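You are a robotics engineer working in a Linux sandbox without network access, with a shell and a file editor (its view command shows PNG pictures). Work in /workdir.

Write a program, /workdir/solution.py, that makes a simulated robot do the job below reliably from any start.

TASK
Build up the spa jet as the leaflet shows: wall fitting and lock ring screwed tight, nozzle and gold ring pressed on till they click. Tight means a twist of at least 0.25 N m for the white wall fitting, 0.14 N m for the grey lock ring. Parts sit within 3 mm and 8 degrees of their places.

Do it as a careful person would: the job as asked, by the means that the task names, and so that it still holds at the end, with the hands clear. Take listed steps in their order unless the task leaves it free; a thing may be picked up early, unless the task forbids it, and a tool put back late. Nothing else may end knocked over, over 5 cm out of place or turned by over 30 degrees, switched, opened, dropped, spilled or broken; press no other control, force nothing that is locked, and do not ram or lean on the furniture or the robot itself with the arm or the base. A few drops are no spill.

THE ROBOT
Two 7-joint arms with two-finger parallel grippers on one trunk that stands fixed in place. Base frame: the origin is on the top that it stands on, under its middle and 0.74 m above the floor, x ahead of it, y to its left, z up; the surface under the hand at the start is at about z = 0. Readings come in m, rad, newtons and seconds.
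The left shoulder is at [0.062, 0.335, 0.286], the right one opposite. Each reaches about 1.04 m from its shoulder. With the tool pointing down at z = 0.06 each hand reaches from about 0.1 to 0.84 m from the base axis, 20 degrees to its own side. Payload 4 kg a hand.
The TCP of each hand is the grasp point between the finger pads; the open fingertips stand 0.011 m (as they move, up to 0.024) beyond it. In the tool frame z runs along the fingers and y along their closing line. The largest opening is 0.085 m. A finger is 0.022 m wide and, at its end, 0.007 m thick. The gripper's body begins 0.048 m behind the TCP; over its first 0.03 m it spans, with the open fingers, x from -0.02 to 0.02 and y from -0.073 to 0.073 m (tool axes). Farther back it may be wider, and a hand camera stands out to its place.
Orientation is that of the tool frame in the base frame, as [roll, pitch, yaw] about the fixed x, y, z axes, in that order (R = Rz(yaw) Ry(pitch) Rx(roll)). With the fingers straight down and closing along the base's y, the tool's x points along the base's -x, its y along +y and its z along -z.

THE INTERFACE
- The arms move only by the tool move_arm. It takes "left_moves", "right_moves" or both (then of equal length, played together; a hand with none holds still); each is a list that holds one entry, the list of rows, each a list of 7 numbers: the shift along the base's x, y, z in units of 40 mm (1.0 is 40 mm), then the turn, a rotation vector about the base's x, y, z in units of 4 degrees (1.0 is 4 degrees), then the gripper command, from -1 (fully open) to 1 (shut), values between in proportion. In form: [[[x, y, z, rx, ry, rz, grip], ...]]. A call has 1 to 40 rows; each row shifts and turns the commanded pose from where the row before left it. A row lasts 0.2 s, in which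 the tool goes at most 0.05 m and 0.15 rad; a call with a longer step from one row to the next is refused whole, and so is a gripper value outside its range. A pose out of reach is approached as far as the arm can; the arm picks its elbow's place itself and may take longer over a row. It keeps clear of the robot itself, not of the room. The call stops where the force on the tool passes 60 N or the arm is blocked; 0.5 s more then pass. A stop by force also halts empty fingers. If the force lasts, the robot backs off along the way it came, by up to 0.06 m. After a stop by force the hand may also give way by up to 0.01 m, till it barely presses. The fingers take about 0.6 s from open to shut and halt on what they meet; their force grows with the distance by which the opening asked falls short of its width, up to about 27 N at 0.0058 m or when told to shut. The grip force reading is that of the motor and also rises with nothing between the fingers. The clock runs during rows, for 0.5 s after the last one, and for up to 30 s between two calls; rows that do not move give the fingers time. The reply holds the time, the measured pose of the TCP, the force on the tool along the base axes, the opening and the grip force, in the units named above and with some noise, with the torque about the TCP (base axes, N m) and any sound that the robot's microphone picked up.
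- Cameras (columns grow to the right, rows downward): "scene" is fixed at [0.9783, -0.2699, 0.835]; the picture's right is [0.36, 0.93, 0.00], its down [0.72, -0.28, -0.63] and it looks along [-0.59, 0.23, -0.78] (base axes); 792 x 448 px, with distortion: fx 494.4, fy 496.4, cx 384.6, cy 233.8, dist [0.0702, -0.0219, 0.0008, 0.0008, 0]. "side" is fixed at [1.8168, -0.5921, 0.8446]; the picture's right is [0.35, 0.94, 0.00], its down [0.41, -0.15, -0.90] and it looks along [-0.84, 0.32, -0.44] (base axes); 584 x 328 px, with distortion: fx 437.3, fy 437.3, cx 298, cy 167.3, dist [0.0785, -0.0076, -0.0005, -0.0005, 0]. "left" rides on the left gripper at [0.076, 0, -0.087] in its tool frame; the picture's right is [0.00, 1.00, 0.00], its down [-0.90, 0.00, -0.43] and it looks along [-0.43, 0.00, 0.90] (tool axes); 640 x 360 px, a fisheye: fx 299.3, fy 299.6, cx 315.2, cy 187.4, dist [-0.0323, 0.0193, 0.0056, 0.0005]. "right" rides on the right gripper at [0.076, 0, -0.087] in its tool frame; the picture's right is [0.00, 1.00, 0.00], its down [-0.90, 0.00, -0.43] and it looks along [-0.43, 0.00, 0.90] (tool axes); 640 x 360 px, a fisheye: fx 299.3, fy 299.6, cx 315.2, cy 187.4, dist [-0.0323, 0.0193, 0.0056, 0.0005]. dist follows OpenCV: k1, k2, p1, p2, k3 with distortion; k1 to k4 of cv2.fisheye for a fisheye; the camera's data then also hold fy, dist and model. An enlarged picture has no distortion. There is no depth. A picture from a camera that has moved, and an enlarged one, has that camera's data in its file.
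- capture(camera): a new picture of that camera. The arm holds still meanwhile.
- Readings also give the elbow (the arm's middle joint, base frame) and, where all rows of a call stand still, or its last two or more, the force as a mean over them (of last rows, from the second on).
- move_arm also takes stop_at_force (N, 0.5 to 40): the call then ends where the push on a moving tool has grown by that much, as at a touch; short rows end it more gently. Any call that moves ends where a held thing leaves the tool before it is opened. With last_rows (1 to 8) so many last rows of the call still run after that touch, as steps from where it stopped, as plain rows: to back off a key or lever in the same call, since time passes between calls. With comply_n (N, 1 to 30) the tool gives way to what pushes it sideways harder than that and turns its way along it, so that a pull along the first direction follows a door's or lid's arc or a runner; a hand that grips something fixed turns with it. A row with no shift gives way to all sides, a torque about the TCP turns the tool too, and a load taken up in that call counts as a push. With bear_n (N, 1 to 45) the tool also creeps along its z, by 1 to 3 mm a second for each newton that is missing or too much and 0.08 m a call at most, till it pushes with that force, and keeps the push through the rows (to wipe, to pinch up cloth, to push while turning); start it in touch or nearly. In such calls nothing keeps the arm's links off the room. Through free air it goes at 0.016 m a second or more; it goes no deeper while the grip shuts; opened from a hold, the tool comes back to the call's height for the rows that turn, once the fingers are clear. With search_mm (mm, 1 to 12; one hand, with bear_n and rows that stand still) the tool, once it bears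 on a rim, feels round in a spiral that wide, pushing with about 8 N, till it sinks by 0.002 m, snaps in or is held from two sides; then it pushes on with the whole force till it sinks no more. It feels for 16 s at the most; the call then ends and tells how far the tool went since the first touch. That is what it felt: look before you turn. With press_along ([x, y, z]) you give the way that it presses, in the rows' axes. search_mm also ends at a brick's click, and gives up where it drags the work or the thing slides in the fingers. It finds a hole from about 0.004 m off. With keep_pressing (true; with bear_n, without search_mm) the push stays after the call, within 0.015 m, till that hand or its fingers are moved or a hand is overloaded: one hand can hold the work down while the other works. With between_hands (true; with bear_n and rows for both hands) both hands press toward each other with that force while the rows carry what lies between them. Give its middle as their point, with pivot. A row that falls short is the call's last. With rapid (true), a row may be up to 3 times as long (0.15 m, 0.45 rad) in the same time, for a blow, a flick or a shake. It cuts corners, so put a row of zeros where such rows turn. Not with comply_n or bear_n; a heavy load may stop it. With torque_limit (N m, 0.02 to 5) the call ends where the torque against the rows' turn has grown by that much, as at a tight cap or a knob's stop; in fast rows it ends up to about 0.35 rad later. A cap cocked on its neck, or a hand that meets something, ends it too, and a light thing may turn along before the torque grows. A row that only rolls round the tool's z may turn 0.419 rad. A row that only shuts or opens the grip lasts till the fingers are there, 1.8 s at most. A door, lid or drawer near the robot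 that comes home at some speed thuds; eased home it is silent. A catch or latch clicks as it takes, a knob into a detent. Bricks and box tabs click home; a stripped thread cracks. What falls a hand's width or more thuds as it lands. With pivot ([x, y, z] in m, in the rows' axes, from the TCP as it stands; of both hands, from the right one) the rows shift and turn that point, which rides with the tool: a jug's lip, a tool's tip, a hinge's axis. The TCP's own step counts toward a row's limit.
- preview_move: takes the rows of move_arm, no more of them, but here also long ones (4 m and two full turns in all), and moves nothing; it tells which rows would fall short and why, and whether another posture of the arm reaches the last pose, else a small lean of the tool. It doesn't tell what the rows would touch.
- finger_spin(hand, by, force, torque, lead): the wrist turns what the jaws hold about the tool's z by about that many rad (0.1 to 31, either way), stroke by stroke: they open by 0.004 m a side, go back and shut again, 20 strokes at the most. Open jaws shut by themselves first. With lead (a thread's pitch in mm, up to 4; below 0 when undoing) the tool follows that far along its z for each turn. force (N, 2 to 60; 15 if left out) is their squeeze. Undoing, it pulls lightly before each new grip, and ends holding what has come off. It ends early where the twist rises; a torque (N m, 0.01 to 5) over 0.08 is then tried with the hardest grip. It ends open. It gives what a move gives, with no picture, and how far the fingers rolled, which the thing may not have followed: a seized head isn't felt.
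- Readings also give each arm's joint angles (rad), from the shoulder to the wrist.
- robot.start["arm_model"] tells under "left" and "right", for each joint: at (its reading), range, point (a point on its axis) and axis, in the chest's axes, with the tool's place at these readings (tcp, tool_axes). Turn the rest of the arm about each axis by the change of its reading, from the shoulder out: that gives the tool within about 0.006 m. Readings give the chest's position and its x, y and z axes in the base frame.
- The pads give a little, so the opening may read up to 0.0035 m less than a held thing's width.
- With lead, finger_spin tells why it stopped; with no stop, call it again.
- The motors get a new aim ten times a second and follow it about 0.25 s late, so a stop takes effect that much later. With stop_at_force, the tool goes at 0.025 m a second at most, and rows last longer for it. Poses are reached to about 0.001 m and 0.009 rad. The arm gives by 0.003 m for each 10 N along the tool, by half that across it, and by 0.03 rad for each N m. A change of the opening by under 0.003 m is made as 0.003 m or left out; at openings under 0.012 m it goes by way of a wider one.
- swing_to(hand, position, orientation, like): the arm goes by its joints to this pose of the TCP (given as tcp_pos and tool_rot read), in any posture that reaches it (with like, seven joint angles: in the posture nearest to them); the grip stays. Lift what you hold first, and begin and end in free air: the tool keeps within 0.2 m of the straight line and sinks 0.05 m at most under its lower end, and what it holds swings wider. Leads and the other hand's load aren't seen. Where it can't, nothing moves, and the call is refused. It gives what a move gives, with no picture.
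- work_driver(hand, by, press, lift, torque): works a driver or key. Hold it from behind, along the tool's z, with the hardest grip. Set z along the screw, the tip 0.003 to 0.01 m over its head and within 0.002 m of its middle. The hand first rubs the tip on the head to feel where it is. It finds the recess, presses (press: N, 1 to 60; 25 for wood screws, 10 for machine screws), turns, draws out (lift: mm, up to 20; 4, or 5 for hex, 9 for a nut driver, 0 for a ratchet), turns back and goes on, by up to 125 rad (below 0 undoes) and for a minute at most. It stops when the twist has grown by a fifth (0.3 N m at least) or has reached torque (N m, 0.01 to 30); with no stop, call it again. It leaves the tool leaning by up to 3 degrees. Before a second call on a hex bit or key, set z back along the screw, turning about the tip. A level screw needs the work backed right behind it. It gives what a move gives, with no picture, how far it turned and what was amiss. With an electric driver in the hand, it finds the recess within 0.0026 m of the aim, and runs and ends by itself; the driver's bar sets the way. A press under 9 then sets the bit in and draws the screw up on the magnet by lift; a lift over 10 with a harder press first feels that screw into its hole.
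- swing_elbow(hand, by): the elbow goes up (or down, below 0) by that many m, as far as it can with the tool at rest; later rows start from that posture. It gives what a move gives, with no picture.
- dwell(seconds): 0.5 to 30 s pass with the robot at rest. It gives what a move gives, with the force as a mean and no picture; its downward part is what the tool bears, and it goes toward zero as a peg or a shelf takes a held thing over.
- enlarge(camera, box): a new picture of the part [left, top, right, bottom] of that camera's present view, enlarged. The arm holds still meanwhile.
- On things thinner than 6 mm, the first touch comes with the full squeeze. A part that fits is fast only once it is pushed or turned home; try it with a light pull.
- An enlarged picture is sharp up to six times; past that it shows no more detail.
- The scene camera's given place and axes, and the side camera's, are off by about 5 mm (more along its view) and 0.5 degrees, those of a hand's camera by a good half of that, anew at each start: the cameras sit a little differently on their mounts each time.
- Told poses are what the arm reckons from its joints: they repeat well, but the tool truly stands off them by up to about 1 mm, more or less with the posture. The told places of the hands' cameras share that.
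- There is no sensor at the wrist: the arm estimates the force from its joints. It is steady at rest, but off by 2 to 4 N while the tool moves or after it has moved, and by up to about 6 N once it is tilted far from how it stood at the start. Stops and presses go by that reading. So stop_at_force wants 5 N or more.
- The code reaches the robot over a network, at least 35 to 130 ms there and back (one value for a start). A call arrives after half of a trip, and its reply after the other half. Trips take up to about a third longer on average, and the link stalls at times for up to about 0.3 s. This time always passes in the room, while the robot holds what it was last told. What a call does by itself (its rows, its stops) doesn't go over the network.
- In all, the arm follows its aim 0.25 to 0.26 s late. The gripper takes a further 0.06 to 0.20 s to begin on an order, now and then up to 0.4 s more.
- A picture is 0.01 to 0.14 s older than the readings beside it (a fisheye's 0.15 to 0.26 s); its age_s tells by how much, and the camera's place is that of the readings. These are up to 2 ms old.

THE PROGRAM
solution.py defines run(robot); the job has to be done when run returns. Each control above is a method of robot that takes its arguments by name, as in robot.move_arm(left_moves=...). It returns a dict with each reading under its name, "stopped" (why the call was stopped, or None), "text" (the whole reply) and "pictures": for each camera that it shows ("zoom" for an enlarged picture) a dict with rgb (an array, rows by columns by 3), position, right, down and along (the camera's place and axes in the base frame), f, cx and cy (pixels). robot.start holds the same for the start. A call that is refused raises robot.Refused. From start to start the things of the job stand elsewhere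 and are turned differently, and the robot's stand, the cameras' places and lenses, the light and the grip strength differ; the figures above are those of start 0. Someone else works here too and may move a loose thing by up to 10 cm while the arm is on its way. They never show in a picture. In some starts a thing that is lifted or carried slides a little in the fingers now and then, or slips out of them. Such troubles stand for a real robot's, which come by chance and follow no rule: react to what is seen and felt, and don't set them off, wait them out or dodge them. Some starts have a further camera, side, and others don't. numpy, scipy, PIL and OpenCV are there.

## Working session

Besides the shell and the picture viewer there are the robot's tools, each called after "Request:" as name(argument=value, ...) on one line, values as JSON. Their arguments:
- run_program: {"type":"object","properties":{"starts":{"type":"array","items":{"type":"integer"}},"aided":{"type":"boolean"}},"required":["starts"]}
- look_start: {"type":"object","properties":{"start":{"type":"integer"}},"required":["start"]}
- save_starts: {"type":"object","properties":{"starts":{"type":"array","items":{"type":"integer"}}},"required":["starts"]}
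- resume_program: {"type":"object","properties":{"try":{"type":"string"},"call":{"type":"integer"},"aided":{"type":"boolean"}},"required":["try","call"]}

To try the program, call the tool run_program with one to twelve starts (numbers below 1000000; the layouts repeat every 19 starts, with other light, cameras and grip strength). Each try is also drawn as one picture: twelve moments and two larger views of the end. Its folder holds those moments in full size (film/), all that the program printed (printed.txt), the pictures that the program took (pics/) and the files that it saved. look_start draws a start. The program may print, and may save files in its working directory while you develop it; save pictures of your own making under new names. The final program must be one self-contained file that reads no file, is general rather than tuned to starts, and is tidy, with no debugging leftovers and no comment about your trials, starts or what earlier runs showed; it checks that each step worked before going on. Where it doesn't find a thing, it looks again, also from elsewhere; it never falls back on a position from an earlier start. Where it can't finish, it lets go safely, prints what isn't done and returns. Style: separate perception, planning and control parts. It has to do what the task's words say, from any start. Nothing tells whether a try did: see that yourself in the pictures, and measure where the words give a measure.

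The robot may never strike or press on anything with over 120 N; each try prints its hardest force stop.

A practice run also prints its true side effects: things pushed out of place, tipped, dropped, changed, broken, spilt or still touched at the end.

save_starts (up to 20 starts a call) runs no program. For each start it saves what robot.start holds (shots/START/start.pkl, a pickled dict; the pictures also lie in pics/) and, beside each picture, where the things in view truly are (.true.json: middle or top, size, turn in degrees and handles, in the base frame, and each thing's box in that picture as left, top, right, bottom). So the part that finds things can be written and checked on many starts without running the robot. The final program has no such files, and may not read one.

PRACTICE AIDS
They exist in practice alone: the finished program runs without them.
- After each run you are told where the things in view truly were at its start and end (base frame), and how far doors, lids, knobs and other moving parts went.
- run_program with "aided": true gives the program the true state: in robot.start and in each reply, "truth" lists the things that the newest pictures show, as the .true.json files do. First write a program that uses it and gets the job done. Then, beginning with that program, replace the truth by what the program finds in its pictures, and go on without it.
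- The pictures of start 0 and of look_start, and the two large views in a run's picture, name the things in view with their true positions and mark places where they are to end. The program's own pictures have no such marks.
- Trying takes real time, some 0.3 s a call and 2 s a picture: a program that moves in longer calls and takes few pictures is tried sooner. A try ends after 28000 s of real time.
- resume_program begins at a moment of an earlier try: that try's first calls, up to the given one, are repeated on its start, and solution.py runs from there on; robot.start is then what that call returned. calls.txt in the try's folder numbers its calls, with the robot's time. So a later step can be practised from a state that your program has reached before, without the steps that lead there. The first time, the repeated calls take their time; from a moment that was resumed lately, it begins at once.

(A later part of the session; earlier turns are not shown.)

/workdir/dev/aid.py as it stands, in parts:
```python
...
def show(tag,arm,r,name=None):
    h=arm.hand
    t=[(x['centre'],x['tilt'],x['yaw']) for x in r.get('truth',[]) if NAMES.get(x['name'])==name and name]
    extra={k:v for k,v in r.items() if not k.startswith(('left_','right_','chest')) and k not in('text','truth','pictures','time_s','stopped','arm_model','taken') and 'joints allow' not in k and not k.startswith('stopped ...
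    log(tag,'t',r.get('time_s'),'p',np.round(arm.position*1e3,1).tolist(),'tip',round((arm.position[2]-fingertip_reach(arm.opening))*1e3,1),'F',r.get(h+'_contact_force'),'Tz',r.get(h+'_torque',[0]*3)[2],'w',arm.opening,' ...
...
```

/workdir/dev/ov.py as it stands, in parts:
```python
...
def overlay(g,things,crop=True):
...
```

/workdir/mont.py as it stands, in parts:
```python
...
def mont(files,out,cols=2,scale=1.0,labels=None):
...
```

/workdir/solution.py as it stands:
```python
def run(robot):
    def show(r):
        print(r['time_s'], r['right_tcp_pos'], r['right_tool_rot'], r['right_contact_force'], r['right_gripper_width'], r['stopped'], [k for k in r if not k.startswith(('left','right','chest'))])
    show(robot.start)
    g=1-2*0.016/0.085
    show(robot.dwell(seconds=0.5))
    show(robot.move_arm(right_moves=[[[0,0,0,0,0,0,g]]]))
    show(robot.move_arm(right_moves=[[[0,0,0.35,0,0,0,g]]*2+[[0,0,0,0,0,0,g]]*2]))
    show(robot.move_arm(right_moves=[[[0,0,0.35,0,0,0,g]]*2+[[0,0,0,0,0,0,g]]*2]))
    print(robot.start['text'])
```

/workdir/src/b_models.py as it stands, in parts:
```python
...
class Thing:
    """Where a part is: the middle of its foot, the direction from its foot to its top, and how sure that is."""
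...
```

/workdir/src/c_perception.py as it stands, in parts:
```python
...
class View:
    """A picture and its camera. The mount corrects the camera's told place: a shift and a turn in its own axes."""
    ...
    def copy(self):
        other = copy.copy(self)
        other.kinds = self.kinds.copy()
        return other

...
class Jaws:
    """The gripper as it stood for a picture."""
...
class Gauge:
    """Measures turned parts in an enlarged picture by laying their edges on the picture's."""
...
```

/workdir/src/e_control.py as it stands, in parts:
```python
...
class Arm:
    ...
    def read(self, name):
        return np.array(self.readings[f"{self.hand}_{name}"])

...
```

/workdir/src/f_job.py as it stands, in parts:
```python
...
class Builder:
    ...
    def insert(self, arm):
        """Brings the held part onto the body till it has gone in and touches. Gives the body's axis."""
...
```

Request:
resume_program(try="017_start38", call=78)

```text
start 38: the program ran to its end; ended at 138 s after 4 calls; force stops 0; side effects: none; picture: runs/018_start38/film.png
truly, at the start (base frame, m): black gasket middle [0.157, -0.121, 0.011], turned 10.0 degrees; red ball seat middle [0.501, -0.16, 0.009], turned -139.0 degrees; silver eyeball middle [0.382, -0.119, 0.021], turned 43.0 degrees; blue nozzle middle [0.396, 0.126, 0.009], turned -115.0 degrees; white wall fitting middle [0.156, 0.074, 0.018], turned -98.0 degrees; grey lock ring middle [0.631, 0.025, 0.015], turned 102.0 degrees; gold face ring middle [0.726, -0.006, 0.009], turned 83.0 degrees; spa jet leaflet middle [0.498, 0.283, 0.133], turned 6.0 degrees; jet parts block middle [0.26, -0.016, 0.008], turned 0.0 degrees
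truly, at the end (base frame, m): black gasket middle [0.157, -0.121, 0.011], turned 10.0 degrees; red ball seat middle [0.501, -0.16, 0.009], turned -139.0 degrees; silver eyeball middle [0.382, -0.119, 0.021], turned 43.0 degrees; blue nozzle middle [0.45, -0.016, 0.072], turned 123.0 degrees; white wall fitting middle [0.156, 0.074, 0.018], turned -98.0 degrees; grey lock ring middle [0.631, 0.025, 0.015], turned 102.0 degrees; gold face ring middle [0.726, -0.006, 0.009], turned 83.0 degrees; jet parts block middle [0.26, -0.016, 0.008], turned 0.0 degrees; spa jet leaflet middle [0.498, 0.283, 0.133], turned 6.0 degrees; gasket rest middle [0.157, -0.121, 0.004], turned 10.0 degrees
132.6 [0.4499, -0.0164, 0.1054] [-3.141, 0.033, -2.103] [-5.7, -4.0, 29.9] 0.0116 None ['stopped', 'text', 'time_s', 'pictures', 'arm_model']
133.6 [0.4499, -0.0164, 0.1054] [-3.141, 0.033, -2.103] [-5.7, -3.6, 29.8] 0.0116 None ['stopped', 'text', 'time_s', 'pictures']
135.2 [0.4498, -0.0165, 0.1056] [3.141, 0.035, -2.103] [0.4, -1.5, 0.4] 0.0156 None ['stopped', 'text', 'time_s', 'pictures']
136.6 [0.4495, -0.0186, 0.1169] [3.141, 0.026, -2.103] [0.5, -0.2, 0.4] 0.0156 None ['stopped', 'text', 'time_s', 'pictures']
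137.9 [0.4497, -0.0194, 0.1445] [3.141, 0.026, -2.103] [1.3, -0.3, -0.7] 0.0156 None ['stopped', 'text', 'time_s', 'pictures']
time_s: 132.6
left_tcp_pos: [0.5505, 0.3601, 0.6802]
left_tool_rot: [-3.136, 1.395, -3.14]
left_contact_force: [-3.9, 1.0, 7.2]
left_mean force: [-3.96, 1.06, 7.27]
left_torque: [0.16, 0.77, 0.02]
left_gripper_width: 0.0343
left_gripper_force: 0.1
left_joint angles: [-0.456, -0.298, -0.171, 1.716, -0.784, 0.435, -2.407]
left_elbow: [-0.0541, 0.2799, 0.6881]
right_tcp_pos: [0.4499, -0.0164, 0.1054]
right_tool_rot: [-3.141, 0.033, -2.103]
right_contact_force: [-5.7, -4.0, 29.9]
right_mean force: [-5.53, -3.68, 28.99]
right_torque: [0.07, 0.16, 0.03]
right_gripper_width: 0.0116
right_gripper_force: 39.2
right_joint angles: [0.909, 0.667, 0.384, 1.651, -0.33, 0.859, -2.491]
right_elbow: [0.2253, -0.1268, 0.615]
right joints allow a turn about the tool's z of: [1.222, -6.283]
chest position: [0.0, 0.0, 0.2858]
chest axes: [[1.0, 0.0, 0.0005], [0.0, 1.0, 0.0], [-0.0005, 0.0, 1.0]]
```

```bash
cd /workdir && cat dev/ov.py; cat mont.py 2>/dev/null | head -20; cat build.sh; ls; cat dev/fake.py dev/aid.py | head -100
```

```text
import sys; sys.path.insert(0,'/workdir')
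from mont import mont
def overlay(g,things,crop=True):
    im=g.view.rgb.copy(); allp=[]
    for t in things:
        P,px,n=g.visible_edges(t)
        if not len(px): continue
        d=g.view.pixels_per_metre(t.middle)*MM; o,s=g.offsets(px,n,0.6*d); allp.append(px)
        for p,oo,ss in zip(px,o,s): cv2.circle(im,tuple(np.round(p*16).astype(int)),22,(0,255,0) if abs(oo/d)<0.35 and ss>1 else (255,0,255),-1,cv2.LINE_AA,4)
    if crop and allp:
        px=np.vstack(allp); c=(px.min(0)+px.max(0))/2; r=(px.max(0)-px.min(0)).max()/2+20
        im=cv2.resize(cv2.getRectSubPix(im,(int(2*r),int(2*r)),tuple(map(float,c))),(400,400),interpolation=cv2.INTER_AREA)
    return im[::-1,::-1].copy()
def guesses(name,mid):
    out=[]
    for t in SHAPES[name].tilts:
        out+=[resting(name,mid,t,d) for d in (np.arange(24)*15*DEG if 0.1<t<3 else [0])]
    return out
import sys
from PIL import Image, ImageDraw
def mont(files,out,cols=2,scale=1.0,labels=None):
    ims=[Image.open(f).convert('RGB') if isinstance(f,str) else Image.fromarray(f) for f in files]
    ims=[i.resize((int(i.width*scale),int(i.height*scale)),Image.LANCZOS) for i in ims]
    w=max(i.width for i in ims);h=max(i.height for i in ims)
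    W=Image.new('RGB',(w*cols,h*((len(ims)+cols-1)//cols)))
    for k,i in enumerate(ims):
        lab=labels[k] if labels else (files[k][-28:] if isinstance(files[k],str) else str(k))
        ImageDraw.Draw(i).text((3,3),lab,fill=(255,0,255))
        W.paste(i,((k%cols)*w,(k//cols)*h))
    W.save(out)
if __name__=='__main__':
    mont(sys.argv[4:],sys.argv[1],int(sys.argv[2]),float(sys.argv[3]))
#!/bin/bash
cd /workdir; cat src/[a-z]_*.py "$@" > solution.py; python3 -m py_compile solution.py
__pycache__
build.sh
dev
mont.py
pics
runs
sh.py
shots
solution.py
src
start0
v
import pickle,json,glob,sys,time
def load_start(s):
    st=pickle.load(open(f'/workdir/shots/{s}/start.pkl','rb'))
    T={}
    for f in sorted(glob.glob(f'/workdir/shots/{s}/pics/*.true.json')):
        for t in json.load(open(f))['things']: T[t['name']]=t
    st['truth']=list(T.values()); return st
class Fake:
    class Refused(Exception): pass
    def __init__(s,start):
        s.start=start; s.ch={h:Chain(start,h) for h in HANDS}; s.q={h:np.array(start[h+'_joint angles']) for h in HANDS}; s.w={h:0.085 for h in HANDS}; s.t=0
    def rd(s):
        r={'stopped':None,'time_s':s.t}
        for h in HANDS:
            p,R,_,_=s.ch[h].forward(s.q[h]); r[h+'_tcp_pos']=p[0]; r[h+'_tool_rot']=Rotation.from_matrix(R[0]).as_euler('xyz'); r[h+'_joint angles']=s.q[h]; r[h+'_gripper_width']=s.w[h]
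        return r
    def move_arm(s,left_moves=None,right_moves=None,**k):
        for h,m in (('left',left_moves),('right',right_moves)):
            if m is None: continue
            p,R,_,_=s.ch[h].forward(s.q[h]); p=p[0]; R=R[0]
            for row in m[0]:
                p=p+0.04*np.array(row[:3]); R=turn(4*DEG*np.array(row[3:6]))@R
                yaw=math.atan2(-R[0,1],R[1,1]); pose=np.array([*p,yaw,math.atan2(R[:,2]@heading(yaw),-R[2,2])])
                s.q[h]=s.ch[h].follow(s.q[h][None],pose[None],5)[0][0]; s.w[h]=(1-row[6])/2*0.085; s.t+=0.2
        s.t+=0.7
        return s.rd()

import pickle,time,json
NAMES={'black gasket':'gasket','red ball seat':'seat','silver eyeball':'eyeball','blue nozzle':'nozzle','white wall fitting':'fitting','grey lock ring':'lock','gold face ring':'gold'}
def thing_from(t):
    n=NAMES[t['name']]; c=np.array(t['centre']); y=t['yaw']*DEG; tl=t['tilt']*DEG
    ax=np.array([math.cos(y)*math.sin(tl),math.sin(y)*math.sin(tl),math.cos(tl)])
    return Thing(n,c-ax*SHAPES[n].height/2,ax)
def scene_from(truth):
    T={t['name']:t for t in truth}; s=Scene()
    b=T['jet parts block']; a=b['yaw']*DEG
    s.block=np.array([*b['centre'][:2],a+math.pi/2]); s.body=np.array([*(np.array(b['centre'])+0.19*heading(a))[:2],a])
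    l=T['spa jet leaflet']; s.leaflet=np.array([*l['centre'][:2],l['yaw']*DEG+math.pi/2])
    s.wall=np.array([*(s.body[:2]+0.466*heading(a+math.pi/2)[:2]),a+math.pi/2])
    g=T.get('gasket rest',T['black gasket']); s.rest=np.array([*g['centre'][:2],g['yaw']*DEG])
    s.things={NAMES[n]:thing_from(t) for n,t in T.items() if n in NAMES}
    return s
LOG=None
def log(*a):
    global LOG
    if LOG is None: LOG=open('log.txt','w')
    print(*a,file=LOG,flush=True)
def show(tag,arm,r,name=None):
    h=arm.hand
    t=[(x['centre'],x['tilt'],x['yaw']) for x in r.get('truth',[]) if NAMES.get(x['name'])==name and name]
    extra={k:v for k,v in r.items() if not k.startswith(('left_','right_','chest')) and k not in('text','truth','pictures','time_s','stopped','arm_model','taken') and 'joints allow' not in k and not k.startswith('stopped')}
    log(tag,'t',r.get('time_s'),'p',np.round(arm.position*1e3,1).tolist(),'tip',round((arm.position[2]-fingertip_reach(arm.opening))*1e3,1),'F',r.get(h+'_contact_force'),'Tz',r.get(h+'_torque',[0]*3)[2],'w',arm.opening,'g',r.get(h+'_gripper_force'),(r['stopped'] or '')[:75],extra or '',t or '')
PARK={'left':np.array([0.42,0.30,0.78,0,65*DEG]),'right':np.array([0.42,-0.30,0.78,0,65*DEG])}
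YAWS=np.arange(24)*15*DEG
class Rig:
    def __init__(s,robot,scene):
        s.robot=robot; s.scene=scene; rd=dict(robot.start); s.arms={h:Arm(robot,h,rd) for h in HANDS}; s.pl=Planner(robot.start,scene)
    def other(s,h): o=HANDS[1-HANDS.index(h)]; return s.pl.robot_balls(o,s.arms[o].posture)
    def plan(s,h,goals,opening=0.085,ignore=(),pen=0.,held=None):
        a=s.arms[h]; b=hand_balls(opening)
        if held is not None: b=np.vstack([b,held])
        r=s.pl.best_route(h,a.posture,a.pose,goals,b,s.other(h),ignore,pen)
        if not r: raise Trouble('no route')
        return r
    def go(s,h,goals,**k):
        r=s.plan(h,goals,**k); rep=s.arms[h].move(*r.poses[:5],settle=1)
        if rep['stopped']: raise Trouble(rep['stopped'])
        return r.poses[4:]
    def park(s,h):
        sg=1 if h=='left' else -1
        s.go(h,[[[x,sg*y,z,sg*yaw*DEG,l*DEG]] for x,y,z,l in ((0.42,0.3,0.78,65),(0.52,0.3,0.72,65),(0.42,0.36,0.7,50),(0.55,0.36,0.68,80)) for yaw,l in ((0,l),(25,l),(-25,l),(180,-l),(155,-l),(205,-l),(130,-l))])
SHOTS=[]; KEEP=True
def tpix(p):
    q=np.asarray(p)-CAMERA_IN_TOOL; a=np.array([-0.431,0,0.902]); d=np.array([-0.902,0,-0.431])
    v=np.array([q[1],q@d]); t=math.atan2(np.linalg.norm(v),q@a); return np.array([315.2,187.4])+299.3*t*v/max(1e-9,np.linalg.norm(v))
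def snap(A,tag,point,rad=0.04):
    q=A.axes.T@(np.asarray(point)-A.position); c=tpix(q); hw=max(45,299*rad/np.linalg.norm(q-CAMERA_IN_TOOL))
    box=[int(max(0,c[0]-hw)),int(max(0,c[1]-hw)),int(min(640,c[0]+hw)),int(min(360,c[1]+hw))]
    r=A.robot.enlarge(camera=A.hand,box=box)
    SHOTS.append(dict(tag=tag,pic=r['pictures']['zoom'],p=A.position,R=A.axes,w=A.opening,truth=r.get('truth'),hand=A.hand)); KEEP and pickle.dump(SHOTS,open('shots.pkl','wb'))
    return r
def tr(r,name): return thing_from([t for t in r['truth'] if NAMES.get(t['name'])==name][0])
def exact(A,pose,tol=0.0003):
    for i in range(3):
        A.move(pose,speed=0.05,settle=1)
        if np.linalg.norm(A.position-pose[:3])<tol: break
    log('   exact',i,np.round((A.position-pose[:3])*1e3,1),np.round(wrap(A.pose[3:]-pose[3:])/DEG,2),round(A.axes[2,1]/DEG,2))
def tips(point,yaw,lean,w): return pose_at(point,yaw,lean,[0,0,fingertip_reach(w)])
```

```bash
cd /workdir && cat > dev/show.py <<'EOF'
"""python3 dev/show.py RUN out.png fit... : overlays of saved fits"""
import sys,pickle,glob
sys.path.insert(0,'/workdir')
exec(''.join(open(f).read() for f in sorted(glob.glob('/workdir/src/[a-z]_*.py'))))
exec(open('/workdir/dev/ov.py').read())
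def load_fit(run,i):
    F=pickle.load(open(f'{run}/fits.pkl','rb'))[i]
    rgb=cv2.imread(f"{run}/g/{F['id']}.jpg")[...,::-1].copy()
    v=View(dict(rgb=rgb,position=F['eye'],right=F['axes'][:,0],down=F['axes'][:,1],along=F['axes'][:,2],f=F['focal'][0],fy=F['focal'][1],cx=F['centre'][0],cy=F['centre'][1]))
    return Gauge(v,Jaws(*F['jaws']),[Thing(*o) for o in F['others']]),Thing(*F['thing']),F
if __name__=='__main__':
    run=glob.glob(f'/workdir/runs/{sys.argv[1]}*')[0]; ims=[];labs=[]
    for a in sys.argv[3:]:
        full=a.endswith('f'); i=int(a.rstrip('f')); g,t,F=load_fit(run,i); im=overlay(g,[t],not full)
        if full: im=cv2.resize(im,None,fx=400/max(im.shape),fy=400/max(im.shape),interpolation=cv2.INTER_AREA)
        ims.append(im); labs.append(f"{i} {t.name} q{F['q']:.2f} t{F['t']}")
    mont(ims,sys.argv[2],min(4,len(ims)),1.0,labs)
EOF
python3 dev/show.py 017 v/a.png 17 18 19 20 41 76 12 2
```

```text
(no output)
```

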